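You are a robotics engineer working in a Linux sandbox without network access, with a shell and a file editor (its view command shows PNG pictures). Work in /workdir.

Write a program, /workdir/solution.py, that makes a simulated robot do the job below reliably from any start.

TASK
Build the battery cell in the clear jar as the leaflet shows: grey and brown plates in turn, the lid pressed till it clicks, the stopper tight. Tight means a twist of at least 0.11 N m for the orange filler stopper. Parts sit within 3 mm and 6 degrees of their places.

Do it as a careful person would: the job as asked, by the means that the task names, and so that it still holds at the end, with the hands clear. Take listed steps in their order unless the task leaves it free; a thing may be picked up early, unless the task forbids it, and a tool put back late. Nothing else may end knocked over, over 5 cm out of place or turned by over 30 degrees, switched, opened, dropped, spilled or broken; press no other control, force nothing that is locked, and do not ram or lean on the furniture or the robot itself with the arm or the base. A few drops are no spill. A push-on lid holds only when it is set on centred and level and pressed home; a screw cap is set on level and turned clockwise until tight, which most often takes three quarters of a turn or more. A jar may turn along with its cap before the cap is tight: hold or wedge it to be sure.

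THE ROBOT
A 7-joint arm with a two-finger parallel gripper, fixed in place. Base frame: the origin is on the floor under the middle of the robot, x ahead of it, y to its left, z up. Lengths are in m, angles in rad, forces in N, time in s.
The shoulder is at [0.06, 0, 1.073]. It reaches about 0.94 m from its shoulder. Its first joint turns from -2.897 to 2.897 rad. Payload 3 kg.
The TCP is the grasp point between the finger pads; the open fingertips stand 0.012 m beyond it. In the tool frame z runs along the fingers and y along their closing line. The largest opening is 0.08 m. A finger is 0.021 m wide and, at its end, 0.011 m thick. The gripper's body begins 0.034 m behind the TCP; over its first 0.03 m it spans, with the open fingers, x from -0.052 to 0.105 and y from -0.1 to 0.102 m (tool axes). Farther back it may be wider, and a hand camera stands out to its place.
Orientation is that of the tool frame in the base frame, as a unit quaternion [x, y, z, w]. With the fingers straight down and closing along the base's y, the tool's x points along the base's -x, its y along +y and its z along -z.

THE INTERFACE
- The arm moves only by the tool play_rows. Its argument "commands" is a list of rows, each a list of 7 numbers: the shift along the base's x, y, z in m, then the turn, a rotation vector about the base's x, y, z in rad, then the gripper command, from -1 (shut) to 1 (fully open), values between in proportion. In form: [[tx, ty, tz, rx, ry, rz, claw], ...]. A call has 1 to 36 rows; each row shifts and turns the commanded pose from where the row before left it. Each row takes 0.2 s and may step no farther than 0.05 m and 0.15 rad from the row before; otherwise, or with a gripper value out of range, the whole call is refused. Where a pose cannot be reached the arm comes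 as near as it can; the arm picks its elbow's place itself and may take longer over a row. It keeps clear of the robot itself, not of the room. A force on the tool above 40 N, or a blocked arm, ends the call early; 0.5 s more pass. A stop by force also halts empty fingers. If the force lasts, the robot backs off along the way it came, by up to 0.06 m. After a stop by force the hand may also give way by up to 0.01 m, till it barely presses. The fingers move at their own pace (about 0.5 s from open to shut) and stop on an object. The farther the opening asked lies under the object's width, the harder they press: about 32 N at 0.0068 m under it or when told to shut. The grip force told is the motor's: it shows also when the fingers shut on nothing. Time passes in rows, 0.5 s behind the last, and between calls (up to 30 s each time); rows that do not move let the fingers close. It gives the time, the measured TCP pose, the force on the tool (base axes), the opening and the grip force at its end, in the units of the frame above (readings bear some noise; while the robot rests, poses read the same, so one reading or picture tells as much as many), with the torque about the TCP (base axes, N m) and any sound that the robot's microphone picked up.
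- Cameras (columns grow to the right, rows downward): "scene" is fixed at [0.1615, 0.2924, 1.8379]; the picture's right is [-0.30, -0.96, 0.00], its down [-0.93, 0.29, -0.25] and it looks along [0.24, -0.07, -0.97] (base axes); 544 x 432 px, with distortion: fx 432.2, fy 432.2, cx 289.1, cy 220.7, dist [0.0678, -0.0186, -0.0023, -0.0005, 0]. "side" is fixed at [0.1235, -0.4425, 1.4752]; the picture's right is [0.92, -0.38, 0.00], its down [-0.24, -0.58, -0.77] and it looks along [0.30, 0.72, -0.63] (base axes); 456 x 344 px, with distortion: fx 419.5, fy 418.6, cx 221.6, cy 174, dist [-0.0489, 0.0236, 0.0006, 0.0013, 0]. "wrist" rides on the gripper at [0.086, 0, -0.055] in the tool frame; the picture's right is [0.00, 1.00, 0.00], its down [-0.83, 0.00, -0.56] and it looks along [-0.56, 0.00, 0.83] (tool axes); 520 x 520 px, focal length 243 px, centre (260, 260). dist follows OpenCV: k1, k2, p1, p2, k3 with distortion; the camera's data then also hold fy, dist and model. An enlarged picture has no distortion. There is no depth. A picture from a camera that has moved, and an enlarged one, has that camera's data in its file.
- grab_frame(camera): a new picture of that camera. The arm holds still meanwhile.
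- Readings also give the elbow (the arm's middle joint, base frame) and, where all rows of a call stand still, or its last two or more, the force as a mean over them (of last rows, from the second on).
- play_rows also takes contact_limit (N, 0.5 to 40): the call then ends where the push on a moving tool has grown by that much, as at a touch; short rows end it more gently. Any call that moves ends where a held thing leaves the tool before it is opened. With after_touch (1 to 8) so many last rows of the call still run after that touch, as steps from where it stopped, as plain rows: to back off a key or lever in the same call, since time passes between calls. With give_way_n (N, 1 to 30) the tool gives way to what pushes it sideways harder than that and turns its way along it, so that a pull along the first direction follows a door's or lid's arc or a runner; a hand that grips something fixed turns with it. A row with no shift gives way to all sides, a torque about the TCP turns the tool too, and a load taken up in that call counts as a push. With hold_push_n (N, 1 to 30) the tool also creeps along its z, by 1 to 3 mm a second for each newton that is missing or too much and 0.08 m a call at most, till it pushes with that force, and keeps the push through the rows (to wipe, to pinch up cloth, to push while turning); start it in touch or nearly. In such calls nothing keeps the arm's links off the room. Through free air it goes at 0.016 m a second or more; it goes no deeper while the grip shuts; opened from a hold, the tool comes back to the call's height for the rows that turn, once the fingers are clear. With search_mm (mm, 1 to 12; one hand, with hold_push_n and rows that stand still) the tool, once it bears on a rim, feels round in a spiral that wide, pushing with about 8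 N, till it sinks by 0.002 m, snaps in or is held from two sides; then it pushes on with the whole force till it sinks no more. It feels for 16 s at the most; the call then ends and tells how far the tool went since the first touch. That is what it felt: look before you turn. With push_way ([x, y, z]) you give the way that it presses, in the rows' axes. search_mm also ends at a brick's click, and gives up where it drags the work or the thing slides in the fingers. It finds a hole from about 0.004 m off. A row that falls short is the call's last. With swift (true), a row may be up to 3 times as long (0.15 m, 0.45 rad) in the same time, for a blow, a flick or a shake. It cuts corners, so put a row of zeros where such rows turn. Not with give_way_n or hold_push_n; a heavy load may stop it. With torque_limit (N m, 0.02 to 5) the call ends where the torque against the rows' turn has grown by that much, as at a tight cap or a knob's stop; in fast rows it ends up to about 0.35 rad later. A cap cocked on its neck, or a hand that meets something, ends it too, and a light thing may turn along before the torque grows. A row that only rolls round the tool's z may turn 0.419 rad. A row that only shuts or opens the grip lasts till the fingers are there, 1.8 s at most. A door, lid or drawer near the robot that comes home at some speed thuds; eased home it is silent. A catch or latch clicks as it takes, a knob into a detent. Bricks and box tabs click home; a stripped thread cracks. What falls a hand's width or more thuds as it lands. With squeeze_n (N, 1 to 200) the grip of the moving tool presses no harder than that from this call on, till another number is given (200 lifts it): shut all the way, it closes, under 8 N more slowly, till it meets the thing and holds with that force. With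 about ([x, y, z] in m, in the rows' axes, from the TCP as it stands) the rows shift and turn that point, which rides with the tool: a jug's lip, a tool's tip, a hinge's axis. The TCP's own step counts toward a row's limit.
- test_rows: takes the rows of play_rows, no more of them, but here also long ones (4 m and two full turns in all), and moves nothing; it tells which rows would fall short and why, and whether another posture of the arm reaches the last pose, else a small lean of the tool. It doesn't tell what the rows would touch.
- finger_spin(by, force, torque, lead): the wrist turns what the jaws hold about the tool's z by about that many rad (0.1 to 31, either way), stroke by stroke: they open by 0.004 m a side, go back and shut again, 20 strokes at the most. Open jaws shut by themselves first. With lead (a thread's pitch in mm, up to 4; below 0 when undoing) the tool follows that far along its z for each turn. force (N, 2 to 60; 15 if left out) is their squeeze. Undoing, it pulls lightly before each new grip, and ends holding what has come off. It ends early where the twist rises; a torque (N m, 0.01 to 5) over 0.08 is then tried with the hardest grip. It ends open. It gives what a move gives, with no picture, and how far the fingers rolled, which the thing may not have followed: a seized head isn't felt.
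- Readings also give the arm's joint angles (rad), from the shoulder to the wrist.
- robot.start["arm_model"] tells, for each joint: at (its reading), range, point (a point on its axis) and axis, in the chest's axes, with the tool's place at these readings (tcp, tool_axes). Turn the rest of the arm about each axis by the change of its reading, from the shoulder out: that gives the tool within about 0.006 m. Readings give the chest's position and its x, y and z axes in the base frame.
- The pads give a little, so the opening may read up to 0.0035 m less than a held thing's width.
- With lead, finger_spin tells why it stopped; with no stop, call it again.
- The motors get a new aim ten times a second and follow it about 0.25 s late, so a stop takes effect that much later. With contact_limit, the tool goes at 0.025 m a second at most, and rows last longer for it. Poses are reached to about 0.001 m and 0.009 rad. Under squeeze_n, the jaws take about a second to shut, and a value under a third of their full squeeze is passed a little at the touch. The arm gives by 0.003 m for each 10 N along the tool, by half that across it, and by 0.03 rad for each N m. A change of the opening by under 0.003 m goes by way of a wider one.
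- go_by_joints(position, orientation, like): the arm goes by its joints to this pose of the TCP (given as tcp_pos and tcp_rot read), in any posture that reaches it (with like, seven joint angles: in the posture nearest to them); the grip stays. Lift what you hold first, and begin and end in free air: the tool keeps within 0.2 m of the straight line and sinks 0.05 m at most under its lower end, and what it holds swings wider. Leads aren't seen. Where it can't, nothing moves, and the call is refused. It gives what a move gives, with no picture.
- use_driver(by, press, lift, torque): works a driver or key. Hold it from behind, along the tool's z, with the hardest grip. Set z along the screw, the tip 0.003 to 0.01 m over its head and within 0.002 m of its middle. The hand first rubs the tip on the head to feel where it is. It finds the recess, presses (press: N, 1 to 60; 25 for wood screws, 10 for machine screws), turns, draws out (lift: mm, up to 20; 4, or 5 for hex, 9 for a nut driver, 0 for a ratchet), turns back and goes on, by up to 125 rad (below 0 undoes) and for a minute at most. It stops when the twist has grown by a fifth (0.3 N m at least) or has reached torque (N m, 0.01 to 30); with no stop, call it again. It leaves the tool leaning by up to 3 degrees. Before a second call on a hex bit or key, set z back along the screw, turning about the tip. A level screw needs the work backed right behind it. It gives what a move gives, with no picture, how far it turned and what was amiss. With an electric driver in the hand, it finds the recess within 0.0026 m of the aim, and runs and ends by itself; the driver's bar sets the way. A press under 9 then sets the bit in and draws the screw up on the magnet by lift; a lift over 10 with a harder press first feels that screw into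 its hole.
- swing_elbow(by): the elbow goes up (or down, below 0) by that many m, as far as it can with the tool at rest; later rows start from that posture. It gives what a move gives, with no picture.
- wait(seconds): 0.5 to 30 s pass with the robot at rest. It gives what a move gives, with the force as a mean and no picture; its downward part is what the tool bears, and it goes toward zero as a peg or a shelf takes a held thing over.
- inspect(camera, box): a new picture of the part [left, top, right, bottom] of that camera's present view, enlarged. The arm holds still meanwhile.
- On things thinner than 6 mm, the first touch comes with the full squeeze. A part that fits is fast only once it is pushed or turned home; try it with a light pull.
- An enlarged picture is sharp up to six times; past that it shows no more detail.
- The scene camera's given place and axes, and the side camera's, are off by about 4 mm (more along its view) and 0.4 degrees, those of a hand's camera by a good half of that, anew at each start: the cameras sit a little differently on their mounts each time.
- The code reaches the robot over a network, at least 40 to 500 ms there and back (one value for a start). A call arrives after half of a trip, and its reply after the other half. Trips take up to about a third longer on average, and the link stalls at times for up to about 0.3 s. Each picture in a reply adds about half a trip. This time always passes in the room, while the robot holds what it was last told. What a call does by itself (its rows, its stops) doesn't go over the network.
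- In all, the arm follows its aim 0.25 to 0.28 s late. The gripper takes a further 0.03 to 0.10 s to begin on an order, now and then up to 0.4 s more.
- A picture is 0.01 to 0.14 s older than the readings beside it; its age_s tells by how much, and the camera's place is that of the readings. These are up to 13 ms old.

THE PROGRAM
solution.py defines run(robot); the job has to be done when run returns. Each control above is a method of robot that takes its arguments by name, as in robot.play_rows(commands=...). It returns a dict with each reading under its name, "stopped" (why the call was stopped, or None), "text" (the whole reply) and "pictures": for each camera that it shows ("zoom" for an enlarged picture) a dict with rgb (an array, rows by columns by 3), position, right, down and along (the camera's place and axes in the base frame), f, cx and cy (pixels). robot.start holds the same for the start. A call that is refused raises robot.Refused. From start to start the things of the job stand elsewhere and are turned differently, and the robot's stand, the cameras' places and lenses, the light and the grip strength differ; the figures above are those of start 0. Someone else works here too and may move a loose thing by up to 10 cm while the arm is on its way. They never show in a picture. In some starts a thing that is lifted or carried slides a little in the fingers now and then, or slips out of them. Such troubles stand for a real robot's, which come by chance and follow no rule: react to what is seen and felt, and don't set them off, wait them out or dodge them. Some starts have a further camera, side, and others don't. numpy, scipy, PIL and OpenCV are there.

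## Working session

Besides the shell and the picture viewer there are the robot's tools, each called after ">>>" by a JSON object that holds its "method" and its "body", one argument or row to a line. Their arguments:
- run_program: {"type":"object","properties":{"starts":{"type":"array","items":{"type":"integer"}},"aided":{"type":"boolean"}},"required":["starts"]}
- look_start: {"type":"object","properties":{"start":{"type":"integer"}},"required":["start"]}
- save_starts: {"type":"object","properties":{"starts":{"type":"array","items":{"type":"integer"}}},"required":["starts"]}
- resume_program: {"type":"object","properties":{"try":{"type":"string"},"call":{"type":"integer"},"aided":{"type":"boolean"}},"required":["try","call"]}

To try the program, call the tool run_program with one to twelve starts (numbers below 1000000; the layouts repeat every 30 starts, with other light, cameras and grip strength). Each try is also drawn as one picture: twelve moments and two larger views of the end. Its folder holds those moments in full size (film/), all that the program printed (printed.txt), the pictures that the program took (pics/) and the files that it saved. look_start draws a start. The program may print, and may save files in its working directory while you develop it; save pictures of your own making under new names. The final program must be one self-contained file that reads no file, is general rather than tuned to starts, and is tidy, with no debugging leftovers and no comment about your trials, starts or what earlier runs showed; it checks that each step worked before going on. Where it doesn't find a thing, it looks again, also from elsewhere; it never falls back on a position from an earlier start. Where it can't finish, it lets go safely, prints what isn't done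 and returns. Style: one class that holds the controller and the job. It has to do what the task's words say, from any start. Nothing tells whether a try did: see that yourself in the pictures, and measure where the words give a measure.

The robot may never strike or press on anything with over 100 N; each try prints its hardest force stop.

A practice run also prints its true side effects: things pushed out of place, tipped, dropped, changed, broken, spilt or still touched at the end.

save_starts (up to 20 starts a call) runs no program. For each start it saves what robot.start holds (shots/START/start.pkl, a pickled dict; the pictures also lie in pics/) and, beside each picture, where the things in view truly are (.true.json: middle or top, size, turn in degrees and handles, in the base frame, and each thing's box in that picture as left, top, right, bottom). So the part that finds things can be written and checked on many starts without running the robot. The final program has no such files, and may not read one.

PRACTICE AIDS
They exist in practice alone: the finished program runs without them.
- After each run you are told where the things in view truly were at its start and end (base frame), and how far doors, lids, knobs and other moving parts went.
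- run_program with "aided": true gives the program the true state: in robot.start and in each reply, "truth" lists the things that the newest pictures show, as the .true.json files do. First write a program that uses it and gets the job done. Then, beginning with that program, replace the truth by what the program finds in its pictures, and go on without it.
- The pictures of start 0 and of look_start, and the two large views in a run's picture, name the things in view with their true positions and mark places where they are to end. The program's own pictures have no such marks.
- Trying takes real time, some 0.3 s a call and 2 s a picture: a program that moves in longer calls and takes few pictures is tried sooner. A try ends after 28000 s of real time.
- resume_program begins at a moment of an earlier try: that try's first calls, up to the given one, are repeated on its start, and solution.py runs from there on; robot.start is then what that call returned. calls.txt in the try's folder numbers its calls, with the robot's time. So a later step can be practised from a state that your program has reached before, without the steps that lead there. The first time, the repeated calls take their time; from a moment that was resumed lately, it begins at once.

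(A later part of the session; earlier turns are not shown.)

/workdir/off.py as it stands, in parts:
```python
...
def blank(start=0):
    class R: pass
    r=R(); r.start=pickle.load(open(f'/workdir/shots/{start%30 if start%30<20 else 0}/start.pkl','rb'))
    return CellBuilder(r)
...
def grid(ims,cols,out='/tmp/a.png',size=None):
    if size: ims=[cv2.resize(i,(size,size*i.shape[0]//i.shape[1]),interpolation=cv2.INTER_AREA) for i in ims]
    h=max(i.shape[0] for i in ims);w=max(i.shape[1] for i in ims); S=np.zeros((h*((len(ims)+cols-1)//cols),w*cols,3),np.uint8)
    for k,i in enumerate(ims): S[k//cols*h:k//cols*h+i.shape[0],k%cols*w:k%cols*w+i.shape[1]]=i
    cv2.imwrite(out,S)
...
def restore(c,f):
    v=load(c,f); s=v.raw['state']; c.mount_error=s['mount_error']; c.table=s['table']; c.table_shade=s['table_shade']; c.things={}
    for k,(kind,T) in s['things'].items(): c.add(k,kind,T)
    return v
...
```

```bash
cd /workdir; cat src/e_find.py
```

```text
    # ------------------------------------------------------------------ finding things

    def look(self, thing=None, margin=0.015):
        """A picture from the wrist camera, enlarged round a thing if one is given."""
        if thing is not None:
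            self.wrist.given = self.tool @ self.mount
            pixels, depth = self.project(self.wrist, place(thing.pose, thing.shape.corners))
            size = self.wrist.rgb.shape[0]
            half = min(max(np.ptp(pixels, axis=0).max() / 2 + margin * self.wrist.f / depth.mean(), 44), size / 2)
            centre = np.clip((pixels.min(0) + pixels.max(0)) / 2, half, size - half)
            box = [int(edge) for edge in (*(centre - half), *(centre + half))]
            view = self.view_of(self.robot.inspect(camera="wrist", box=box)["pictures"]["zoom"])
        else:
            view = self.view_of(self.robot.grab_frame(camera="wrist")["pictures"]["wrist"])
        self.tool = view.given @ np.linalg.inv(self.mount)
        return view

    def bearing(self, point):
        return np.arctan2(*(point - self.shoulder)[1::-1])

    def face(self, point, distance, heading, lean=0.0):
        """Takes the camera to look at a point, as nearly as it can from this distance, heading and lean."""
        changes = np.array(list(product(range(-90, 91, 15), range(-45, 16, 15), (0, 0.03, 0.07, 0.12))))
        changes = changes[np.argsort((changes / [40, 20, 0.04]) ** 2 @ np.ones(3))]
        tools = np.array([pose(turn=Z * (heading + turn * DEG)) @ pose(turn=Y * (lean + tip * DEG)) @ DOWN for turn, tip, _ in changes])
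        cameras = tools @ self.mount
        tools[:, :3, 3] = point - cameras[:, :3, 3] - cameras[:, :3, 2] * (distance + changes[:, 2:])
        for some in np.array_split(tools, 8):
            joints, reachable = self.inverse(some)
            for tool in some[reachable & (self.gaps(some, joints) > 0.03)][:3]:
                if self.route(tool, 0.025):
                    return self.travel(tool, 0.01)
        raise RuntimeError("there is no place to look from")

    def learn_table_shade(self, view):
        """Colours are judged against the table's: it is the bluest large surface in sight."""
        logs = np.log(view.rgb[:330].reshape(-1, 3) + 4)
        blueness = logs[:, 2] - logs[:, 1]
        blue = blueness > np.quantile(blueness, 0.9) - 0.025
        self.table_shade = np.median(logs[blue], axis=0)

    def work_bearing(self):
        """The direction in which the wooden fixtures stand, from the scene camera."""
        view = self.view_of(self.robot.start["pictures"]["scene"])
        self.learn_table_shade(view)
        view.hand = []
        seen = self.evidence(view, [])
        wood = cv2.erode(np.uint8(seen.gain[1:-1, 1:-1, WOOD] > 0.5), np.ones((2, 2))).ravel() > 0
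        if wood.sum() < 20:
            return self.work
        eye, rays = self.rays(view, seen.pixels[wood])
        return self.bearing(np.mean(eye + rays * (self.table - eye[2]) / rays[:, 2:], axis=0))

    def overview(self, turns, radius=0.42):
        """Wide pictures of the table from high up, at these bearings from the middle of the work."""
        views = []
        for bearing in self.work + np.array(turns):
            above = self.shoulder + [radius * np.cos(bearing), radius * np.sin(bearing), 0.07]
            self.travel(pose(above, Z * bearing) @ DOWN, 0.01)
            views.append(self.look())
        return views

    def samples(self, thing, view):
        """Pixels strewn over a thing, the colours that the models put there, and whether nothing hides the thing there."""
        pixels = self.project(view, place(thing.pose, thing.shape.spots))[0].round()
        pixels = pixels[np.all((pixels >= 0) & (pixels < view.rgb.shape[1::-1]), axis=1)]
        _, colour, _, owner = self.trace(view, pixels, [thing] + [other for other in self.placed() if other is not thing])
        return pixels.astype(int), colour, owner == 0

    def plausible(self, thing, views):
        """Whether a fair part of the thing shows in some view, and it is neither in the table,
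        nor in another part's place, nor behind the leaflet."""
        if thing.kind in GRIPS and lowest(thing.shape, thing.pose) < self.table - 6 * MM:
            return False
        for other in self.placed():
            x, y, _ = place(np.linalg.inv(other.pose), self.middle(thing)[None])[0]
            if other.kind == "leaflet" and other is not thing and y > 0 and abs(x) < other.shape.corners[:, 0].max() + 0.03:
                return False
            if other.kind in GRIPS and other is not thing and np.linalg.norm(self.middle(other) - self.middle(thing)) < 6 * MM:
                return False
        return max(self.samples(thing, view)[2].sum() for view in views) > 0.25 * len(thing.shape.spots)

    def judge(self, thing, views):
        """The share of the thing's pixels that have the colour they should have; 0 if red and blue are swapped."""
        agreement, marks = [[0]], [[0]]
        for view in views:
            pixels, colour, shown = self.samples(thing, view)
            (column, row), colour = pixels[shown & (colour < ANY)].T, colour[shown & (colour < ANY)]
            chance = self.chances(view.rgb[row, column])
            chance[:, CREAM] = np.maximum(chance[:, CREAM], 0.7 * chance[:, BROWN])  # cream looks brown in shade
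            agreement.append(chance[np.arange(len(row)), colour])
            marks += [(chance[:, own] - chance[:, other])[colour == own] for own, other in ((RED, BLUE), (BLUE, RED))]
        return np.concatenate(agreement).mean() * (np.concatenate(marks).mean() > -0.1)

    def find(self, thing, views, rests, near=None, hints=()):
        """Gives the thing the pose that suits the views best, of those hunted and those hinted at.
        Returns its merit, 0 if none will do."""
        thing.pose = None
        maps = [self.evidence(view, self.placed()) for view in views]
        found, slack = [], max(thing.shape.radius / 12, 5 * MM)
        for thing.pose in [*hints, *self.hunt(thing.shape, maps, rests, near)]:
            support = self.fit(thing, views, spread(slack / MM, 0.5, 0.01, 5) if rests else spread(5, 5, 8, 8), 1.2 * slack)
            (gathered,), (most,) = self.colour_score(thing.shape, thing.pose[None], maps, by_pixels=not rests)
            share = self.judge(thing, views)
            self.log("  cand", thing.name, self.middle(thing) * 1000, round(gathered / most, 2), round(support, 2), round(share, 2), self.plausible(thing, views))
            gathered = max(gathered, most * (support * share - 0.25))  # clear edges make up for doubtful colours
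            if gathered > 0.15 * most and support > 0.38 and share > 0.3 and self.plausible(thing, views):
                found.append(SimpleNamespace(pose=thing.pose, middle=self.middle(thing), gathered=gathered,
                                             merit=(gathered / most + 2 * support) / 3))
        for entry in found:
            nearby = [other.gathered for other in found if np.linalg.norm(other.middle - entry.middle) < thing.shape.radius]
            entry.merit *= (entry.gathered / max(nearby)) ** 0.35 * (entry.gathered / max(other.gathered for other in found)) ** 0.15
        best = max(found, key=lambda entry: entry.merit, default=SimpleNamespace(pose=None, merit=0))
        self.log("find", thing.name, rests is None, np.sort([e.merit * 100 for e in found])[::-1], best.merit and best.middle * 1000)
        thing.pose = best.pose
        return best.merit

    def must_find(self, thing, views):
        """Finds a fixture, if need be with further pictures from elsewhere."""
        for turns, radius in (((), 0), ((-0.3, 0.3), 0.55), ((-1, 1), 0.42)):
            views += self.overview(turns, radius)
            if self.find(thing, views, RESTS[thing.kind]):
                return
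        raise RuntimeError(f"the {thing.name} is not to be seen")

    def survey(self):
        """Finds everything on the table, and measures the jar and the camera's mount closely."""
        self.things = {}
        self.work = self.work_bearing()
        views = self.overview((-0.5, 0, 0.5))
        all_views = views + self.overview((0.4, 0, -0.4), 0.62)
        self.learn_table_shade(views[1])
        self.find(self.add("leaflet", "leaflet"), all_views, RESTS["leaflet"])
        racks = [self.add(kind, kind) for kind in ("brown rack", "grey rack")]
        for rack in racks:
            rack.shape = self.loaded_shape(rack, self.slots(rack))
            self.must_find(rack, views)
        self.must_find(self.add("base", "base"), views)
        self.measure_jar()
        for rack in racks:
            self.stock(rack)
        loose = [self.add(kind, kind) for kind in ("lid", "stopper", "rest", "long strap", "short strap")]
        for thing in loose * 2:  # each is easier to tell once the others are known
            self.find(thing, all_views, RESTS[thing.kind], hints=[] if thing.pose is None else [thing.pose])
        self.chart_table(all_views)
        stopper = self.things["stopper"]
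        if stopper.pose is not None and np.linalg.norm(self.middle(stopper) - self.middle(self.things["jar"])) < 0.14:
            self.study(stopper)
        for thing in self.things.values():
            if thing.pose is None and thing.kind in GRIPS:
                self.search(thing, [])
        return True

    def chart_table(self, views):
        """Notes points of the table within reach, how far each is from the edge, and how far it is bare round each."""
        ticks = np.arange(-1.2, 1.2, 0.01)
        grid = np.stack(np.meshgrid(ticks, ticks, [self.table]), -1)[:, :, 0]
        bare = np.zeros(grid.shape[:2], np.uint8)
        for view in views:
            column, row = np.moveaxis(self.project(view, grid)[0].clip(-1, len(view.rgb)).astype(int) + 1, -1, 0)
            bare |= np.pad(self.chances(view.rgb)[..., TABLE], 1)[row, column] > 0.8
        bare = 0.01 * cv2.distanceTransform(bare, cv2.DIST_L2, 3)
        edges = ConvexHull(grid[bare > 0.025, :2]).equations
        grid, bare = grid[::2, ::2], bare[::2, ::2]
        from_edge = 0.02 - (grid[..., :2] @ edges[:, :2].T + edges[:, 2]).max(-1)
        useful = (from_edge > 0.03) & (np.linalg.norm((grid - self.shoulder)[..., :2], axis=-1) < 0.8)
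        self.chart = grid[useful], from_edge[useful], bare[useful]

    def measure_jar(self):
        base = self.things["base"]
        jar = self.add("jar", "jar", base.pose @ pose(12 * MM * Z))
        target = self.middle(jar) + 0.02 * Z
        sides = [jar.pose @ pose(turn=Z * quarter * np.pi / 2) for quarter in range(4)]
        facing = max((np.arctan2(side[1, 1], side[0, 1]) for side in sides), key=lambda a: np.cos(a - self.bearing(target)))
        views = []
        for stations in (((-70, 0), (0, -25), (0, 25), (70, 0)), ((130, 0), (180, 0))):
            for turn, lean in stations:
                self.face(target, 0.17, facing + turn * DEG, lean * DEG)
                views.append(self.look(jar))
            gathered, most = self.colour_score(jar.shape, np.array(sides), [self.evidence(view, []) for view in views])
            jar.pose = sides[gathered.argmax()]
            self.log("labels", gathered / most)
            if (gathered / most)[gathered.argmax()] > 0.1:
                break
        base.pose = jar.pose @ pose(-12 * MM * Z)
        self.fit(base, views, spread(5, 3, 0.01, 2), 10 * MM, calibrate=True)
        jar.pose = base.pose @ pose(12 * MM * Z)
        support = self.fit(jar, views, spread(1.5, 2, 0.02, 1), 2.5 * MM, calibrate=True)
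        self.log("jar", support, difference(np.eye(4), self.mount_error) / spread(1, 1, 1, 1))
        if support < 0.4:
            raise RuntimeError("the jar can't be measured")
        self.jar_home = jar.pose
        base.pose = jar.pose @ pose(-12 * MM * Z)
        for thing in self.placed():
            if thing is not jar and thing is not base:
                thing.pose = shifted(thing.pose, Z * (base.pose[2, 3] - self.table))
        self.table = base.pose[2, 3]
        self.work = self.bearing(target)

    def slots(self, rack):
        """The poses of plates in a rack, in its frame."""
        count = round(np.ptp(SHAPES[rack.kind].corners[:, 1]) / 0.04)
        return [pose([0, 0.04 * (k - (count - 1) / 2), 0.006]) for k in range(count)]

    def loaded_shape(self, rack, plates):
        """A rack together with plates at these poses in it."""
        solids = SHAPES[rack.kind.replace("rack", "plate")].solids
        return make_shape(*SHAPES[rack.kind].solids,
                          *[(colour, place(at, corners * MM) / MM) for at in plates for colour, corners in solids])

    def stock(self, rack):
        """Looks closely at a rack and enters its plates."""
        middle = self.middle(rack)
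        heading = min((np.arctan2(*(rack.pose[1::-1, 1] * side)) for side in (1, -1)), key=lambda a: -np.cos(a - self.bearing(middle)))
        self.face(middle, 0.28, heading)
        close = [self.look(rack)]
        flips = np.array([rack.pose, rack.pose @ pose(turn=Z * np.pi)])
        supports = []
        for k in (0, 1):
            rack.pose = flips[k]
            supports.append(self.fit(rack, close, spread(5, 0.5, 0.05, 2), 8 * MM) + self.judge(rack, close))
            flips[k] = rack.pose
        self.log("stock", rack.name, supports)
        rack.pose, rack.shape = flips[np.argmax(supports)], SHAPES[rack.kind]
        kind = rack.kind.replace("rack", "plate")
        for number, slot in enumerate(self.slots(rack), 1):
            plate = self.add(f"{kind} {number}", kind, rack.pose @ slot)
            plate.rack, plate.slot = rack, slot

    def confirm(self, thing, doubt, reach, earlier=()):
        """Takes a picture of a thing where it should be and refines its pose, also by `earlier` views.
        Returns the view, or None if the thing isn't there."""
        before, view = thing.pose, self.look(thing)
        support = self.fit(thing, [view], doubt, reach)
        share = self.judge(thing, [view])
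        self.log("confirm", thing.name, round(support, 2), round(share, 2), difference(before, thing.pose) / spread(1, 1, 1, 1))
        if support < 0.35 or share < 0.4:
            thing.pose = before
            return None
        if earlier:
            self.fit(thing, [view, *earlier], doubt, 2 * MM)
        self.refit(self.things["jar"], view)
        return view

    def refit(self, thing, view):
        """Follows a thing that may have shifted a little, as the jar does in its base."""
        last = thing.pose
        if thing.kind == "jar":
            thing.pose = self.jar_home
        clues = self.edge_clues(thing, view, 2 * MM)
        if not clues or len(clues.points) < 60 or self.fit(thing, [view], spread(0.6, 0.05, 0.01, 0.5), 2 * MM) < 0.45:
            thing.pose = last

    def views_round(self, point, distance, thing=None):
        """Pictures of a place from three sides."""
        views = []
        for turn in (-55, 0, 55):
            self.face(point, distance, self.bearing(point) + turn * DEG)
            views.append(self.look(thing, 0.04))
        return views

    def vacant(self, thing, slots, room):
        """Those of the slots that have no other plate within `room`."""
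        taken = np.array([place(other.pose, CENTRE_OF_PLATE)[0] for other in self.placed() if "plate" in other.kind and other is not thing] + [-Z])
        return [slot for slot in slots if np.linalg.norm(taken - place(self.where(slot), CENTRE_OF_PLATE), axis=1).min() > room]

    def free_slots(self, thing):
        """The berths that a plate's rack has free."""
        if "plate" not in thing.kind:
            return []
        rack = self.things[thing.kind.replace("plate", "rack")]
        return self.vacant(thing, [berth for slot in self.slots(rack) for berth in berths(rack.name, slot[:3, 3] / MM, 0, 20, 2)], 0.02)

    def recognise(self, plate, views):
        """Whether a plate stands in a slot. Little of its colour shows there, so this goes by its edges."""
        found = []
        for slot in self.free_slots(plate) + self.vacant(plate, JAR_SLOTS, 4 * MM):
            plate.pose = self.where(slot)
            found.append((self.fit(plate, views, spread(0.8, 0.5, 1, 0.8), 2.5 * MM) * self.judge(plate, views), plate.pose))
        clarity, plate.pose = max(found, key=lambda entry: entry[0])
        self.log("recognise", plate.name, np.sort([f[0] * 100 for f in found])[:-4:-1], self.middle(plate) * 1000)
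        return clarity > 0.52

    def locate(self, thing, views, near, hints=()):
        """Finds a thing however it lies; the postures in which it can rest on the table are favoured."""
        if "plate" in thing.kind and self.recognise(thing, views):
            return True
        found = [(self.find(thing, views, None, near, hints), thing.pose)]
        found += [(self.find(thing, views, [rest], near) * 1.04, thing.pose) for rest in RESTS[thing.kind]]
        thing.pose = max(found, key=lambda entry: entry[0])[1]
        return thing.pose is not None

    def study(self, thing):
        """Looks at a thing closely to tell how it lies. The lid is so nearly square that it is tried both ways."""
        middle = self.middle(thing)
        hints = [thing.pose @ pose(turn=Z * turn * DEG) for turn in ((0, 90) if thing.kind == "lid" else (0,))]
        return self.locate(thing, self.views_round(middle, 0.22, thing), (middle, 0.06), hints)

    def follow_rack(self, rack):
        """Finds a rack anew with the plates that stand in it. True if it has been moved."""
        plates, before = [thing for thing in self.things.values() if thing.rack is rack], rack.pose
        views = self.views_round(self.middle(rack), 0.38)
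        for plate in plates:
            plate.pose = None
        rack.shape = self.loaded_shape(rack, [plate.slot for plate in plates])
        if not self.find(rack, views, RESTS[rack.kind], (before[:3, 3], 0.15), [before]):
            rack.pose = before
        if rack.pose[:3, 0] @ before[:3, 0] < 0:
            rack.pose = rack.pose @ pose(turn=Z * np.pi)
        rack.shape = SHAPES[rack.kind]
        for plate in plates:
            plate.pose = rack.pose @ plate.slot
        return np.abs(place(rack.pose, rack.shape.corners) - place(before, rack.shape.corners)).max() > 4 * MM

    def search(self, thing, seats):
        """Finds a thing that is not where it was: first round its last place, then all over the table."""
        self.set_opening(max(self.opening, 0.03))
        if thing.rack and self.follow_rack(thing.rack):
            return
        thing.rack = thing.pose = None
        if thing.last is not None:
            hints = [at for at in map(self.where, seats[:2]) if np.linalg.norm((at[:3, 3] - thing.last)[:2]) < 0.06]
            views = self.views_round(np.r_[thing.last[:2], self.table + 0.04], 0.33)
            if self.locate(thing, views, (thing.last, 0.2), hints) and self.study(thing):
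                return
        for turns, radius in (((-0.6, 0, 0.6), 0.42), ((0.45, 0, -0.45), 0.62), ((-1.1, 1.1), 0.5)):
            if self.locate(thing, self.overview(turns, radius), None) and self.study(thing):
                return
        raise RuntimeError(f"the {thing.name} is not to be seen")
```

```bash
cd /workdir; cat src/f_job.py
```

```text
    # ------------------------------------------------------------------ planning grasps

    def strain(self, tools, thing, opening, width):
        """How awkward it is to come to these tool poses and to leave them, with the fingers open and with them
        shut to `width`; infinite where it can't be done."""
        others = self.obstacles([thing])
        cost = np.full(len(tools), np.inf)
        which = np.flatnonzero(self.hand_gaps(tools, opening, self.table_box()) > 0.3 * MM)
        room = np.full(len(tools), 0.05)
        for back, gape in ((0, opening), (0, width), (0.02, opening), (0.045, opening), (HOVER, opening)):
            room[which] = np.minimum(room[which], self.hand_gaps(tools[which] @ pose(-Z * back), gape, others))
            which = which[room[which] > 1.5 * MM]
        if len(which):
            stations = np.concatenate([tools[which], tools[which] @ pose(-Z * HOVER), shifted(tools[which], Z * HOVER)])
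            joints, reachable = self.inverse(stations)
            reachable &= self.arm_gaps(joints, tuple(np.concatenate(pair) for pair in zip(others, self.table_box()))) > 0.005
            joints = joints.reshape(3, -1, 7)
            reachable = reachable.reshape(3, -1).all(0) & (np.ptp(joints, axis=0).max(1) < 1)
            tilt = np.arccos(np.clip(-tools[which, 2, 2], -1, 1))
            cost[which] = np.where(reachable, (tilt / (25 * DEG)) ** 2 + (tilt / (50 * DEG)) ** 4 + ((joints[0, :, 6] + 0.4) / 2.5) ** 2
                                   + 3 * np.maximum(1 - room[which] / 0.015, 0) ** 2, np.inf)
        return cost

    def grip_costs(self, thing, grips, places, taking):
        """The strain of taking the thing, or of letting go of it, by each grip in each of these poses."""
        costs = np.zeros((len(grips), len(places)))
        gapes = np.array([(g.opening if taking else g.release, g.width) for g in grips])
        for gape in np.unique(gapes, axis=0):
            which = np.flatnonzero((gapes == gape).all(1))
            tools = np.array([at @ (grips[k].take if taking else grips[k].tool) for k in which for at in places])
            costs[which] = self.strain(tools, thing, *gape).reshape(len(which), -1)
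        return costs

    def best_pair(self, thing, grips, costs, berths):
        """Of grips with their costs so far, and berths for the thing, the cheapest pair: (cost, grip, berth)."""
        best = (np.inf, None, None)
        order = np.argsort(costs)[:np.isfinite(costs).sum() if berths else 0]
        extra = np.array([berth.cost for berth in berths])
        for some in np.array_split(order, len(order) * len(berths) // 200 + 1):
            if len(some) and costs[some[0]] + extra.min() + 0.2 < best[0]:
                total = self.grip_costs(thing, [grips[k] for k in some], [self.where(berth) for berth in berths], False)
                total += costs[some, None] + extra
                row, column = np.unravel_index(total.argmin(), total.shape)
                best = min(best, (total[row, column], grips[some[row]], berths[column]), key=lambda entry: entry[0])
        return best

    def takes(self, thing):
        """The grips for a thing as it lies, and what each of them costs. After mishaps, chance varies the choice."""
        grips, costs = [], []
        for more in (GRIPS[thing.kind], SPARE_GRIPS[thing.kind]):
            if min(costs, default=np.inf) > AWKWARD:
                grips += more
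                costs += list(self.grip_costs(thing, more, [thing.pose], True)[:, 0] + [g.cost for g in more])
        return grips, costs + self.random.uniform(0, 1.5 * min(thing.losses, 4), len(costs))

    def hemmed_in(self, stopper):
        """Whether the stopper is easier to take now than when the finished cell stands beside it."""
        if stopper.pose is None or np.linalg.norm(self.middle(stopper) - self.middle(self.things["jar"])) > 0.2:
            return False
        parts = [thing for thing in self.things.values() if thing.kind in GRIPS and thing is not stopper]
        poses, seats = [part.pose for part in parts], dict(STEPS)
        for part in parts:
            part.pose = self.where(seats[part.kind][0])
        later = self.takes(stopper)[1].min()
        for part, at in zip(parts, poses):
            part.pose = at
        self.log("hemmed", later, later > AWKWARD and self.takes(stopper)[1].min())
        return later > AWKWARD and self.takes(stopper)[1].min() < later - 1

    def free_spots(self, thing):
        """A few points on the table with much room round them; best where it was bare from the start."""
        points, from_edge, bare = self.chart
        room = np.minimum(point_gaps(points, self.obstacles([thing])).min(1), from_edge - 0.01) - thing.shape.radius
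        awkward = np.abs(np.linalg.norm((points - self.shoulder)[:, :2], axis=1) - 0.53)
        merit = (np.minimum(room, 0.08) + 0.3 * np.minimum(bare - thing.shape.radius, 0.02) - 1.5 * awkward ** 2
                 - 0.1 * np.linalg.norm(points - self.things["base"].pose[:3, 3], axis=1))
        spots = []
        for k in np.argsort(-merit):
            if room[k] > 0.01 and len(spots) < 3 and all(np.linalg.norm(points[k] - spot) > 0.14 for spot in spots):
                spots.append(points[k])
        return spots

    def stands(self, thing, seats):
        """Berths in which a part can be set down to be taken anew, each with the cost of going on from there."""
        stands = self.free_slots(thing)
        for spot, rest, yaw in product(self.free_spots(thing), STANDS[thing.kind], np.arange(0, 360, 30) * DEG):
            at = pose(turn=Z * yaw) @ pose(turn=rest)
            at[:3, 3] = spot - [*(at[:2, :3] @ thing.shape.middle), lowest(thing.shape, at) - 1.5 * MM]
            stands.append(SimpleNamespace(host="base", at=np.linalg.inv(self.things["base"].pose) @ at, depth=0, slide=0))
        seat_costs = self.grip_costs(thing, GRIPS[thing.kind], [self.where(seat) for seat in seats[::len(seats) // 8 + 1]], False).min(1)
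        order = np.argsort(seat_costs + [g.cost for g in GRIPS[thing.kind]])[:80]
        grips = [GRIPS[thing.kind][k] for k in order]
        if stands:
            costs = self.grip_costs(thing, grips, [self.where(stand) for stand in stands], True)
            for stand, cost in zip(stands, (costs.T + seat_costs[order] + [g.cost for g in grips]).min(1)):
                stand.cost = DETOUR + min(cost, self.random.uniform(40, 50))
        return stands

    def plan(self, thing, grips, costs, seats, aside):
        """The best grip and the berth to go to with it: a seat, unless a detour is easier or the thing is to go `aside`."""
        best = self.best_pair(thing, grips, costs, [] if aside else seats)
        if best[0] > costs.min() + DETOUR + 3:
            best = min(best, self.best_pair(thing, grips, costs, self.stands(thing, seats)), key=lambda entry: entry[0])
        self.log("plan", thing.name, round(best[0], 2), best[1] and (round(best[1].width, 4), best[1].tool[:3, 2], best[2].host))
        return best[1:]

    def choose(self, parts, seats, aside):
        """The part to take next and its grip: one that lies about goes first, unless it has proved hard to take.
        One that is in the jar has to go first, as it may be in the way."""
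        def from_jar(thing):
            return np.linalg.norm((self.middle(thing) - self.middle(self.things["jar"]))[:2])

        def turn(thing):
            if thing.rack:
                return 3 + np.linalg.norm(self.middle(thing) - self.shoulder)
            return thing.losses if from_jar(thing) > 0.07 else -1

        for thing in sorted(parts, key=turn):
            grips, costs = self.takes(thing)
            if np.isfinite(costs.min()):
                return thing, self.plan(thing, grips, costs, seats, aside)[0] or grips[costs.argmin()]
            if from_jar(thing) < 0.045:
                break
        self.lose(thing, "can't be taken as it lies")

    # ------------------------------------------------------------------ handling parts

    def hold(self, thing, at, hang, askew):
        """Notes that the fingers are shut on a thing, which sits so in the tool's frame."""
        self.opening, thing.rack, thing.done = 0.0, None, False
        self.held = SimpleNamespace(thing=thing, at=at, width=self.width, askew=askew, tries=0, squeezes=list(LOOSE_SQUEEZES) * hang)

    def pick(self, thing, chosen):
        """Takes hold of a thing, looking at it twice on the way, and lifts it clear."""
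        self.opening = chosen.opening
        self.travel(thing.pose @ chosen.take @ pose(-Z * HOVER))
        view = self.confirm(thing, spread(4, 0.5, 1, 4), 8 * MM)
        if view:
            self.move(thing.pose @ chosen.take @ pose(-Z * 0.028), 0.005, contact_limit=8)
        if not view or not self.confirm(thing, spread(1, 0.5, 1, 1), 3 * MM, [view]):
            self.lose(thing, "is not where it was")
        target = thing.pose @ chosen.take
        self.follow([target @ pose(-Z * back) for back in np.linspace(0.026, 0, 8)], contact_limit=5)
        if 1.3 * MM < self.off(target) < 3.5 * MM:
            self.follow([target], contact_limit=5)
        if self.off(target) < 3.5 * MM:
            if chosen.feel.any():
                self.follow(self.line(self.tool, shifted(target, thing.pose[:3, :3] @ chosen.feel), 0.5 * MM), contact_limit=3)
            self.set_opening(0)
        self.log("grip", thing.name, self.width, difference(target, self.tool) / spread(1, 1, 1, 1))
        if not max(chosen.width - 4 * MM, MM) < self.width < chosen.width + (2.5 + 12 * abs(chosen.twist)) * MM:
            self.back_off(chosen.opening)
            self.lose(thing, "is not between the fingers")
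        askew = chosen.twist != 0 and self.width > chosen.width + MM
        self.hold(thing, pose(turn=Z * (0 if askew else chosen.twist)) @ np.linalg.inv(self.tool) @ thing.pose, chosen.hang, askew)
        self.held.at[1, 3] -= place(self.held.at, chosen.centre[None])[0, 1]
        heights = np.array([shifted(self.tool, Z * rise) for rise in np.arange(0.035, 0.16, 0.01)])
        clear = gaps_between(boxes_of(thing.shape, heights @ self.held.at), self.obstacles([thing])) > 0.02
        self.move(heights[clear.argmax()], 0.012)

    def swung_poses(self, thing, view):
        """The likeliest few poses, by colour, into which the held thing may have slid or swung."""
        maps = [self.evidence(view, [other for other in self.placed() if other is not thing])]
        seats = self.held.at[None]
        for scale in (1, 0.3, 0.1):
            steps = self.random.normal(size=(3000, 6)) * [5 * MM, 0, 7 * MM, 0, 0.9, 0] * scale
            tries = nudged(np.eye(4), steps, 0.008 * Z) @ self.random.choice(seats, len(steps))
            scores = self.colour_score(thing.shape, self.tool @ tries, maps, by_pixels=True)[0]
            seats = tries[fittest(place(tries, thing.shape.middle[None])[:, 0], scores, 4 * MM, 30 if scale > 0.1 else 4)]
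        return self.tool @ seats

    def measure_held(self, host=None, wide=False):
        """Finds how the held thing sits between the fingers, and follows the thing that it is to go into.
        That it has slid is believed only if the picture bears this out well."""
        thing = self.held.thing
        view = self.look(thing, 0.1 if wide else 0.02)
        closing = self.tool[:3, 1]
        sideways = unit(np.cross(closing, -Z))
        axes = np.column_stack([sideways, closing, np.cross(sideways, closing)])
        before, found = self.tool @ self.held.at, []
        starts = [(before, False, 2.5 * MM), (before, True, 12 * MM)]
        starts += [(start, True, 5 * MM) for start in self.swung_poses(thing, view)] if wide else []
        for thing.pose, slid, reach in starts:
            doubt = spread(0.3, 0.4, 0.5, 0.5) + slid * np.array([1.5 * MM, 0.3 * MM, 6 * MM, 0.5 * DEG, 3 * DEG, DEG])
            support = self.fit(thing, [view], doubt, reach, axes)
            found.append((support - slid * max(0.05, (0.8 - support) / 2), thing.pose))
        merit, thing.pose = max(found, key=lambda entry: entry[0])
        share = self.judge(thing, [view])
        self.log("held", thing.name, [round(f[0], 2) for f in found], round(share, 2), (difference(before, thing.pose).reshape(2, 3) @ axes).ravel() / spread(1, 1, 1, 1))
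        if merit < 0.25 or (not wide and (merit < 0.4 or share < 0.6)):
            thing.pose = before
            if not wide:
                return self.measure_held(host, True)
        self.held.at = np.linalg.inv(self.tool) @ thing.pose
        if host in self.things and host != "base":
            self.refit(self.things[host], view)

    def go_over_free_spot(self):
        """Takes the held part to just over a free spot of the table, with the hand upright."""
        thing = self.held.thing
        tools = np.array([pose(spot, Z * yaw) @ DOWN for spot in self.free_spots(thing) for yaw in np.arange(0, 360, 30) * DEG])
        if len(tools) == 0:
            raise RuntimeError("there is no free spot on the table")
        tools[:, 2, 3] += max(place(self.held.at, thing.shape.corners)[:, 2].max(), 0.012) + 0.006
        target = tools[self.strain(tools, thing, self.held.width + RELEASE, self.held.width).argmin()]
        self.travel(shifted(target, Z * 0.02))
        self.follow(self.line(self.tool, target, 2 * MM), contact_limit=3)

    def lay_down(self):
        """Lets go of the held part on the table, as it is."""
        thing = self.held.thing
        self.go_over_free_spot()
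        self.follow(self.line(self.tool, shifted(self.tool, -Z * 0.008), MM), contact_limit=3)
        self.back_off(self.held.width + APPROACH)
        self.lose(thing, "had to be laid down")

    def let_hang(self):
        """Lifts the held part off a free spot with the grip eased, so that it swings upright."""
        thing = self.held.thing
        self.go_over_free_spot()
        self.squeeze(self.held.squeezes.pop(0))
        self.move(shifted(self.tool, Z * (self.table + 0.115 - self.tool[2, 3])), 0.005)
        self.squeeze(200)
        swing = np.arctan2(self.held.at[0, 2], -self.held.at[2, 2])
        thing.pose = self.tool @ nudged(np.eye(4), np.r_[0, 0, 0, Y * swing], 0.008 * Z) @ self.held.at
        self.held.at = np.linalg.inv(self.tool) @ thing.pose
        self.measure_held(wide=True)
        self.measure_held()

    def lower(self, berth):
        """Lowers the held thing into a berth by feel, trying a little to each side. True once it is there."""
        thing, depth = self.held.thing, berth.depth
        enough = 1.5 * MM if berth.host == "jar" else 3.5 * MM

        def tool_at(height, aside=np.zeros(3)):
            return shifted(self.where(berth) @ pose(aside), Z * height) @ np.linalg.inv(self.held.at)

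        def left():
            return (thing.pose - self.where(berth))[2, 3]

        self.travel(tool_at(depth + 0.025))
        for aside in np.array([(0, 0, 0), (0, 0, 0), (0, 1, 0), (0, -1, 0), (1, 0, 0), (-1, 0, 0)]) * MM:
            self.measure_held(berth.host)
            self.move(tool_at(depth + 0.005, aside), 0.005, contact_limit=8)
            if thing.kind == "stopper":
                self.squeeze(4)  # so that it can settle on its thread without prying at the lid
            for limit in (3, 5) if thing.kind == "stopper" else (6, 12, 16):
                heights = [left()]
                while heights[-1] > -3 * MM:
                    heights.append(heights[-1] - (5 * MM if 9 * MM < heights[-1] < depth - 8 * MM else 1.5 * MM))
                self.follow([tool_at(height, aside) for height in heights[1:]], contact_limit=limit)
                self.log("lower", thing.name, limit, round(left() / MM, 1), self.force, self.sounds)
                if left() > enough:
                    self.measure_held()
                if left() < enough:
                    return True
                if left() > depth - 4 * MM:
                    break
            if thing.kind == "stopper" and self.follow(self.line(self.tool, shifted(self.tool, Z * 5 * MM), 0.5 * MM), contact_limit=4):
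                return True  # its thread has caught
            self.move(shifted(self.tool, Z * (depth + 0.02 - left())), 0.008)
        return False

    def snapped(self):
        """Whether the lid was heard to snap on, and not to pop off since."""
        return self.sounds.rfind("snap") > self.sounds.rfind("pop")

    def press_home(self):
        """Presses down on the lid until it snaps."""
        for limit in (15, 25, 30):
            if not self.snapped():
                self.follow(self.line(self.tool, shifted(self.tool, -Z * 0.012), MM), contact_limit=limit)
                self.log("press", limit, self.tool[2, 3], self.force, self.sounds)

    def back_off(self, opening):
        """Opens the fingers and draws them back."""
        self.held = None
        self.set_opening(opening)
        self.move(self.tool @ pose(-Z * 0.045), 0.015)

    def set_down(self, berth):
        """Puts the held thing into a berth, lets go of it and looks where it is."""
        thing = self.held.thing
        if not self.lower(berth):
            raise RuntimeError(f"the {thing.name} does not go into its place")
        if thing.kind == "lid" and berth.host == "jar":
            self.press_home()
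        self.back_off(self.held.width + RELEASE)
        thing.pose = shifted(thing.pose, Z * (max((self.where(berth) - thing.pose)[2, 3], 0) - berth.slide))
        if not self.confirm(thing, spread(1.5, 1.5, 1.5, 1.5), 4 * MM):
            self.lose(thing, "did not stay where it was put")

    def seated(self, thing, seats):
        """Whether the thing's pose is that of a seat."""
        errors = [difference(self.where(seat) @ pose(thing.shape.middle), thing.pose @ pose(thing.shape.middle))
                  for seat in seats if not seat.slide]
        error = min(errors, key=lambda e: abs(e[5]))
        self.log("seated", thing.name, error / spread(1, 1, 1, 1)) if np.linalg.norm(error[:3]) < 0.02 else None
        if thing.kind == "lid":
            return self.snapped()
        if thing.kind == "stopper":
            return np.linalg.norm(error[:2]) < 4 * MM and error[2] < 4 * MM and np.linalg.norm(error[3:5]) < 10 * DEG
        return np.linalg.norm(error[:3]) < 2.8 * MM and np.linalg.norm(error[3:5]) < 4 * DEG and abs(error[5]) < 5.5 * DEG

    # ------------------------------------------------------------------ the job

    def put(self, seats, aside):
        """Brings the held part to a seat. If that fails twice, to where it can be taken anew; in the end it is just laid down."""
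        self.measure_held()
        while self.held.squeezes and self.held.at[2, 2] > -np.cos(33 * DEG):
            self.let_hang()
        self.held.tries += 1
        holding = SimpleNamespace(tool=np.linalg.inv(self.held.at), width=self.held.width, release=self.held.width + RELEASE)
        _, berth = self.plan(self.held.thing, [holding], np.zeros(1), seats, aside or self.held.askew or self.held.tries > 2)
        if berth and self.held.tries <= 4:
            self.set_down(berth)
        else:
            self.lay_down()

    def advance(self, kind, seats, aside):
        """Does the next thing that brings a part of this kind nearer to its seat, or `aside`. True once one is there."""
        parts = [thing for thing in self.things.values() if thing.kind == kind and not thing.done]
        if not self.held:
            for thing in parts:
                if thing.pose is None:
                    self.search(thing, seats)
                if not aside and self.seated(thing, seats):
                    thing.done = True
                    return True
            if kind == "stopper" and not self.study(parts[0]):
                return False
            if aside and not self.hemmed_in(parts[0]):
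                return True
            self.pick(*self.choose(parts, seats, aside))
        self.put(seats, aside)
        return False

    def persist(self, step, *arguments):
        """Repeats a step until it reports success."""
        trouble = "it did not succeed"
        for _ in range(ATTEMPTS):
            try:
                if step(*arguments):
                    return
            except (RuntimeError, ValueError, self.robot.Refused) as error:
                trouble = str(error)
                if self.collisions >= COLLISIONS:
                    break
                print(f"Trying again, as {trouble}.")
        raise RuntimeError(trouble)

    def straddle(self, height, ways):
        """Brings the open fingers down round the stopper, to a height in the lid's frame, closing along that of the
        `ways` which leaves the wrist room to turn."""
        tools = self.things["lid"].pose @ np.array([g.tool for way in ways for g in grip((0, 0, height / MM), way, 0, 0)])
        self.opening = STOPPER_WIDTH + APPROACH
        costs = self.strain(tools, self.things["stopper"], self.opening, self.opening) + 5 * (self.inverse(tools)[0][:, 6] - SPIN_START) ** 2
        self.travel(tools[costs.argmin()] @ pose(-Z * 0.035), 0.6 * MM)
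        self.move(tools[costs.argmin()], 0.005, 0.6 * MM, contact_limit=6)

    def press_lid_again(self):
        """Snaps a lid that has come loose on again, with a finger on either side of the stopper."""
        self.straddle(58 * MM, [Y])
        self.press_home()
        self.back_off(self.opening)
        self.confirm(self.things["lid"], spread(1, 2, 1, 1), 4 * MM)
        if not self.snapped():
            raise RuntimeError("the lid does not snap on")

    def stopper_height(self):
        return (self.things["stopper"].pose - self.things["lid"].pose)[2, 3]

    def spin(self, by, **options):
        """Turns the stopper, holding it so high that the fingers pass over the posts, and measures it anew.
        Returns whether the twist rose."""
        stopper = self.things["stopper"]
        self.straddle(self.stopper_height() + 28.5 * MM, ROUND)
        reply = self.note(self.robot.finger_spin(by=by, lead=PITCH * np.sign(by), **options))
        self.log("spin", reply["stopped"], reply["fingers rolled"], self.joints)
        self.back_off(self.opening)
        if not self.confirm(stopper, spread(1, 4, 1, 1), 7 * MM) or not self.seated(stopper, STEPS[-1][1]):
            stopper.done = False
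            self.lose(stopper, "is not on the filler neck")
        self.log("height", self.stopper_height())
        return "twist" in str(reply["stopped"])

    def tighten(self):
        """Screws the stopper in. True once it has gone down its thread and the twist has risen, with the lid on.
        A stopper that binds too early is turned back, and so is one that got tight on a loose lid."""
        if not self.things["stopper"].done:
            self.persist(self.advance, *STEPS[-1], False)
        if not self.snapped():
            self.press_lid_again()
        if not self.spin(20, torque=TWIST):
            return False
        if not self.snapped():
            self.press_lid_again()
            self.spin(-1)
        elif self.stopper_height() > SCREWED_DOWN:
            self.spin(-2 * np.pi)
        else:
            return True

    def withdraw(self):
        """Sets down what the hand still holds, and takes the hand away from the work."""
        if self.held:
            self.put(dict(STEPS)[self.held.thing.kind], True)
        else:
            self.set_opening(max(self.width, self.opening))
            self.travel(pose(self.shoulder + [0.42 * np.cos(self.work), 0.42 * np.sin(self.work), 0.07], Z * self.work) @ DOWN, 0.01)
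            return True

    def log(self, *words):
        pass

    def run(self):
        to_do = [f"the {kind}" for kind, _ in STEPS] + ["tightening the stopper"]
        try:
            self.persist(self.survey)
            for kind, seats in STEPS:
                if not self.snapped() and self.hemmed_in(self.things["stopper"]):
                    self.persist(self.advance, *STEPS[-1], True)
                self.persist(self.advance, kind, seats, False)
                to_do.pop(0)
            self.persist(self.tighten)
            print("The cell is built.")
        except RuntimeError as trouble:
            print(f"Giving up, as {trouble}. Not done: {', '.join(to_do)}.")
        try:
            self.persist(self.withdraw)
        except RuntimeError as trouble:
            print(f"The hand could not be cleared, as {trouble}.")


def run(robot):
    CellBuilder(robot).run()
```

```bash
cd /workdir; cat off.py; cat fall.py | head -70; cat drops.py; cat devrun.py; ls runs/038_start187 | tail -5; ls runs/038_start187/film
```

```text
"""offline helpers"""
import sys,pickle,glob,os,re
sys.path.insert(0,'/workdir')
import numpy as np, cv2
os.system('cd /workdir; cat src/[a-z]_*.py > cell.py')
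from cell import *
np.set_printoptions(precision=2,suppress=True,linewidth=170)
def blank(start=0):
    class R: pass
    r=R(); r.start=pickle.load(open(f'/workdir/shots/{start%30 if start%30<20 else 0}/start.pkl','rb'))
    return CellBuilder(r)
def load(c,f):
    d=pickle.load(open(f,'rb'))
    if 'tool' in d: c.tool=d['tool']
    else: c.tool=np.eye(4); c.tool[:3,:3]=d['R']; c.tool[:3,3]=d['p']
    c.width=d['width']; v=c.view_of(d); v.raw=d; return v
def add(c,name,kind,T):
    t=SimpleNamespace(name=name,kind=kind,shape=SHAPES[kind],pose=T); c.things[name]=t; return t
KIND={'grey negative plate':'grey plate','brown positive plate':'brown plate','long post strap':'long strap','short post strap':'short strap','black cell lid':'lid','orange filler stopper':'stopper','grey plate board':'grey rack','brown plate board':'brown rack','vent rest':'rest','clear cell jar':'jar','leaflet':'leaflet'}
def truth_pose(t):
    k=KIND[t['name']]; R=pose(turn=Z*t['yaw']*DEG+(Z*np.pi if k=='grey plate' else 0))
    if t.get('tilt',0)>80 and k=='stopper': R=R@pose(turn=Y*np.pi/2)
    if k=='leaflet': return shifted(R,[*t['centre'][:2],.74])
    return shifted(R@pose(-SHAPES[k].middle),t['centre'])
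def from_truth(c,T):
    c.things={}
    for i,t in enumerate(T):
        k=KIND[t['name']]
        if k not in SHAPES: continue
        th=add(c,k+(str(i) if 'plate' in k else ''),k,truth_pose(t))
        if k=='jar': add(c,'base','base',shifted(th.pose,-12*MM*Z))
def draw(c,v,things,scale=1):
    im=cv2.resize(np.clip(v.rgb,0,255).astype(np.uint8)[...,::-1].copy(),None,fx=scale,fy=scale,interpolation=cv2.INTER_CUBIC)
    for t in things:
        cl=c.edge_clues(t,v,1.2*MM)
        if not cl: continue
        uv,_=c.project(v,cl.points); ok=(cl.strengths*np.exp(-.5*(cl.offsets/2/cl.blur[:,None])**2)).max(1)
        for p,o in zip(uv,ok): cv2.circle(im,tuple(np.round(((p+.5)*scale-.5)*16).astype(int)),18,(0,255,0) if o>.4 else (255,0,255),-1,cv2.LINE_AA,4)
    return im
def grid(ims,cols,out='/tmp/a.png',size=None):
    if size: ims=[cv2.resize(i,(size,size*i.shape[0]//i.shape[1]),interpolation=cv2.INTER_AREA) for i in ims]
    h=max(i.shape[0] for i in ims);w=max(i.shape[1] for i in ims); S=np.zeros((h*((len(ims)+cols-1)//cols),w*cols,3),np.uint8)
    for k,i in enumerate(ims): S[k//cols*h:k//cols*h+i.shape[0],k%cols*w:k%cols*w+i.shape[1]]=i
    cv2.imwrite(out,S)
def err(T,U,mid=np.zeros(3)):
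    d=difference(T@pose(mid),U@pose(mid)); return np.r_[d[:3]/MM,d[3:]/DEG]
def restore(c,f):
    v=load(c,f); s=v.raw['state']; c.mount_error=s['mount_error']; c.table=s['table']; c.table_shade=s['table_shade']; c.things={}
    for k,(kind,T) in s['things'].items(): c.add(k,kind,T)
    return v
COL=np.uint8([(200,160,120),(60,150,220),(130,130,130),(10,10,10),(30,40,100),(210,240,240),(0,0,255),(255,0,0),(0,140,255)])
def labels(c,v):
    ch=c.chances(v.rgb); im=COL[ch.argmax(-1)].copy(); im[ch.max(-1)<.5]=(255,0,255); return im
def tint(c,rgb):
    l=np.log(rgb+4)-c.table_shade; return np.stack([l[...,0]-l[...,1],l[...,2]-l[...,1],l.mean(-1)],-1)
def show(run,ns,name=None,cols=3,size=520,after=1,fit=None):
    """views ns with overlay of thing (state taken from the next view's file if it isn't held)"""
    c=blank(int(re.findall(r'start(\d+)',run)[0])); ims=[]
    for n in ns:
        v=restore(c,f'runs/{run}/v{n}.pkl'); held=v.raw['state']['held']
        nm=name or held
        if nm and nm!=held and os.path.exists(f'runs/{run}/v{n+after}.pkl'):
            T=pickle.load(open(f'runs/{run}/v{n+after}.pkl','rb'))['state']['things'][nm][1]
            if T is not None and pickle.load(open(f'runs/{run}/v{n+after}.pkl','rb'))['state']['held']!=nm: c.things[nm].pose=T
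        th=[c.things[nm]] if nm and c.things[nm].pose is not None else []
        if fit and th: print(n,c.fit(th[0],[v],*fit))
        im=draw(c,v,th,size/v.rgb.shape[0]); cv2.putText(im,str(n),(5,22),0,.7,(0,255,255),2); ims.append(im)
    grid(ims,cols)
def scene(s):
    import truths
    c=blank(s); T=truths.things(s); c.things={}; n={}
    for t in T:
        k=KIND[t['name']]; n[k]=n.get(k,0)+1
        P=truth_pose(t)
        th=c.add(k+(f' {n[k]}' if 'plate' in k else ''),k,P)
        if k=='jar': c.add('base','base',shifted(P,-12*MM*Z))
    for col in ('grey','brown'):
        pl=[t for t in c.placed() if t.kind==col+' plate']
        if col+' rack' not in c.things and pl:
            P=pl[0].pose.copy(); P[:3,3]=np.mean([t.pose[:3,3] for t in pl],0)-6*MM*Z; c.add(col+' rack',col+' rack',P)
    return c
def states(run):
    n=1
    while os.path.exists(f'/workdir/runs/{run}/v{n}.pkl'):
        yield n,pickle.load(open(f'/workdir/runs/{run}/v{n}.pkl','rb'))['state']; n+=1
def surveyed(run):
    c=blank(int(re.findall(r'start(\d+)',run)[0]))
    n=next(n for n,s in states(run) if 'long strap' in s['things']); restore(c,f'runs/{run}/v{n}.pkl'); return c
"""fallen poses recorded in runs: feasibility of grips"""
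from off import *
def fallen(pats):
    for f in sorted(sum([glob.glob(f'runs/{p}_start*/log.txt') for p in pats],[])):
        run=f.split('/')[1]; L=open(f).read().split('\n'); seen=[]
        for i,l in enumerate(L):
            m=re.match(r'\[(\d+)\|\d+\] plan (\w+ plate \d|\w+ strap|lid) ',l)
            if not m or not os.path.exists(f'runs/{run}/v{int(m[1])+1}.pkl'): continue
            st=pickle.load(open(f'runs/{run}/v{int(m[1])+1}.pkl','rb'))['state']; T=st['things'][m[2]][1]
            if T is None or st['held'] or T[2,2]>.99 or any(np.abs(T-U).max()<.1 and np.abs(T-U)[:3,3].max()<.01 for U in seen): continue
            seen.append(T)
            if place(T,SHAPES[st['things'][m[2]][0]].corners)[:,2].min()>st['table']-.006: yield run,int(m[1])+1,m[2]
def describe(g):
    return f"w{g.width*1e3:.0f} c{(g.centre*1e3).round().astype(int).tolist()} a{g.take[:3,2].round(1).tolist()}{' hang' if g.hang else ''}"
def scene_at(run,n):
    c=blank(int(run.split('start')[1])); c.chart_table([restore(c,f"runs/{run}/v{k}.pkl") for k in (3,4,5)]); restore(c,f'runs/{run}/v{n}.pkl')
    c.work=c.bearing(c.things['jar'].pose[:3,3]); return c
if __name__=='__main__':
    for run,n,name in fallen(os.environ.get('RUNS','018 020 024 025 026').split()):
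        c=scene_at(run,n); t=c.things[name]; grips,costs=c.takes(t); k=costs.argmin()
        print(run,n,name,(c.middle(t)*1e3).round(),'up',t.pose[2,:3].round(2),np.isfinite(costs).sum(),round(costs[k],1),describe(grips[k]) if np.isfinite(costs[k]) else '',flush=True)
"""dev only: opens the fingers on the way to practise recovery"""
import numpy as np, os, re
def patcher(p_lift,p_travel,kinds=None,seed=0):
    def patch(D,m):
        class P(D):
            rng=None; fuse=None; seen=set()
            def hold(s,thing,*a):
                super().hold(thing,*a)
                if s.rng is None: s.rng=np.random.default_rng(int(abs(s.things['lid'].pose[0,3])*1e3)+seed)
                s.fuse=None
                if thing.name not in s.seen and (kinds is None or thing.kind in kinds):
                    s.seen.add(thing.name); u=s.rng.random()
                    s.fuse=0 if u<p_lift else 1 if u<p_lift+p_travel else None
            def follow(s,poses,**o):
                if s.held and s.fuse is not None:
                    if s.fuse==0:
                        s.fuse=None; k=int(s.rng.integers(min(2,len(poses)),len(poses)+1))
                        super().follow(poses[:k],**o); s.log('INJECT',s.held.thing.name,k,len(poses),s.tool[:3,3]*1e3)
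                        w=(s.width+.012)/.04-1
                        s.note(s.robot.play_rows(commands=[[0]*6+[w],[0]*6+[w],[0]*6+[w],[0]*6+[-1],[0]*6+[-1],[0]*6+[-1]]))
                        return super().follow(poses[k:],**o)
                    s.fuse-=1
                return super().follow(poses,**o)
        return P
    return patch
"""dev wrapper: logs to file, saves views, compares with truth when aided"""
import sys,pickle,contextlib,traceback,time,importlib.util
import numpy as np
np.set_printoptions(precision=1,suppress=True,linewidth=200,legacy='1.25')
def make(cell):
    class Dev(cell.CellBuilder):
        n=0
        def log(s,*w): print(f'[{s.n}|{getattr(s,"now",0):.0f}]',*[round(float(x),4) if isinstance(x,(float,np.floating)) else x for x in w],flush=True)
        def note(s,r):
            s.now=r['time']
            if r.get('stopped') and 'as much as was asked' not in r['stopped']: s.log('STOPPED',r['stopped'][:150])
            if r.get('heard'): s.log('HEARD',r['heard'])
            return super().note(r)
        def view_of(s,pic):
            v=super().view_of(pic); s.n+=1
            d=dict(pic); d.update(tool=s.tool,width=s.width,state=dict(mount_error=s.mount_error,table=s.table,table_shade=s.table_shade,things={k:(t.kind,t.pose) for k,t in s.things.items()},held=s.held and s.held.thing.name))
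            pickle.dump(d,open(f'v{s.n}.pkl','wb')); return v
    return Dev
def main(robot,job=None,patch=None):
    with open('log.txt','w') as f, contextlib.redirect_stdout(f):
        t=time.time()
        try:
            spec=importlib.util.spec_from_file_location('cell','/workdir/cell.py'); cell=importlib.util.module_from_spec(spec); spec.loader.exec_module(cell)
            D=make(cell)
            if patch: D=patch(D,cell)
            c=D(robot); job(c,cell) if job else c.run()
        except Exception: traceback.print_exc(file=f)
        import resource; print('real',round(time.time()-t),'cpu',round(time.process_time()),'MB',resource.getrusage(0).ru_maxrss//1000)
v95.pkl
v96.pkl
v97.pkl
v98.pkl
v99.pkl
00_0s.png
01_54s.png
02_110s.png
03_156s.png
04_197s.png
05_273s.png
06_340s.png
07_480s.png
08_592s.png
09_834s.png
10_979s.png
11_1128s.png
```

```bash
cd /workdir; cat > /tmp/t.py <<'E'
from off import *
ims=[]
for run,n0 in (('038_start187',100),('038_start193',120),('038_start194',63)):
    c=blank(int(run[-3:]))
    for n in (n0+1,n0+3,n0+4):
        v=restore(c,f'runs/{run}/v{n}.pkl')
        im=cv2.resize(np.clip(v.rgb,0,255).astype(np.uint8)[...,::-1].copy(),(420,420)); cv2.putText(im,f'{run[-3:]} {n}',(5,22),0,.7,(0,255,255),2); ims.append(im)
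grid(ims,3)
E
python3 - < /tmp/t.py; for s in 187 193 194; do grep "find " runs/038_start$s/log.txt | tail -4; done
```

```text
[186|1100] find lid False [89.3 89.2 65. ] [290.2 811.2 765.3]
[189|1119] find lid True [81.3 81.2 81.1 59.1 52.9 51.9] [289.8 811.4 766.4]
[189|1119] find lid False [] 0
[189|1119] find lid False [80.4 57.3 55.7] [289.8 811.4 766.5]
[206|1269] find long strap False [57.9] [578.5 393.7 748.8]
[209|1288] find long strap True [61.7 61.7 61.6 61.4] [578.5 394.7 749.6]
[209|1288] find long strap False [] 0
[209|1288] find long strap False [60.8] [578.5 394.7 749.6]
[149|980] find long strap False [50.5 35.5 22.5] [227.4 684.1 748.8]
[152|999] find long strap True [54.5 54.5 52.9] [227.1 684.4 750.2]
[152|999] find long strap False [] 0
[152|999] find long strap False [54.6] [227.1 684.4 750.2]
```

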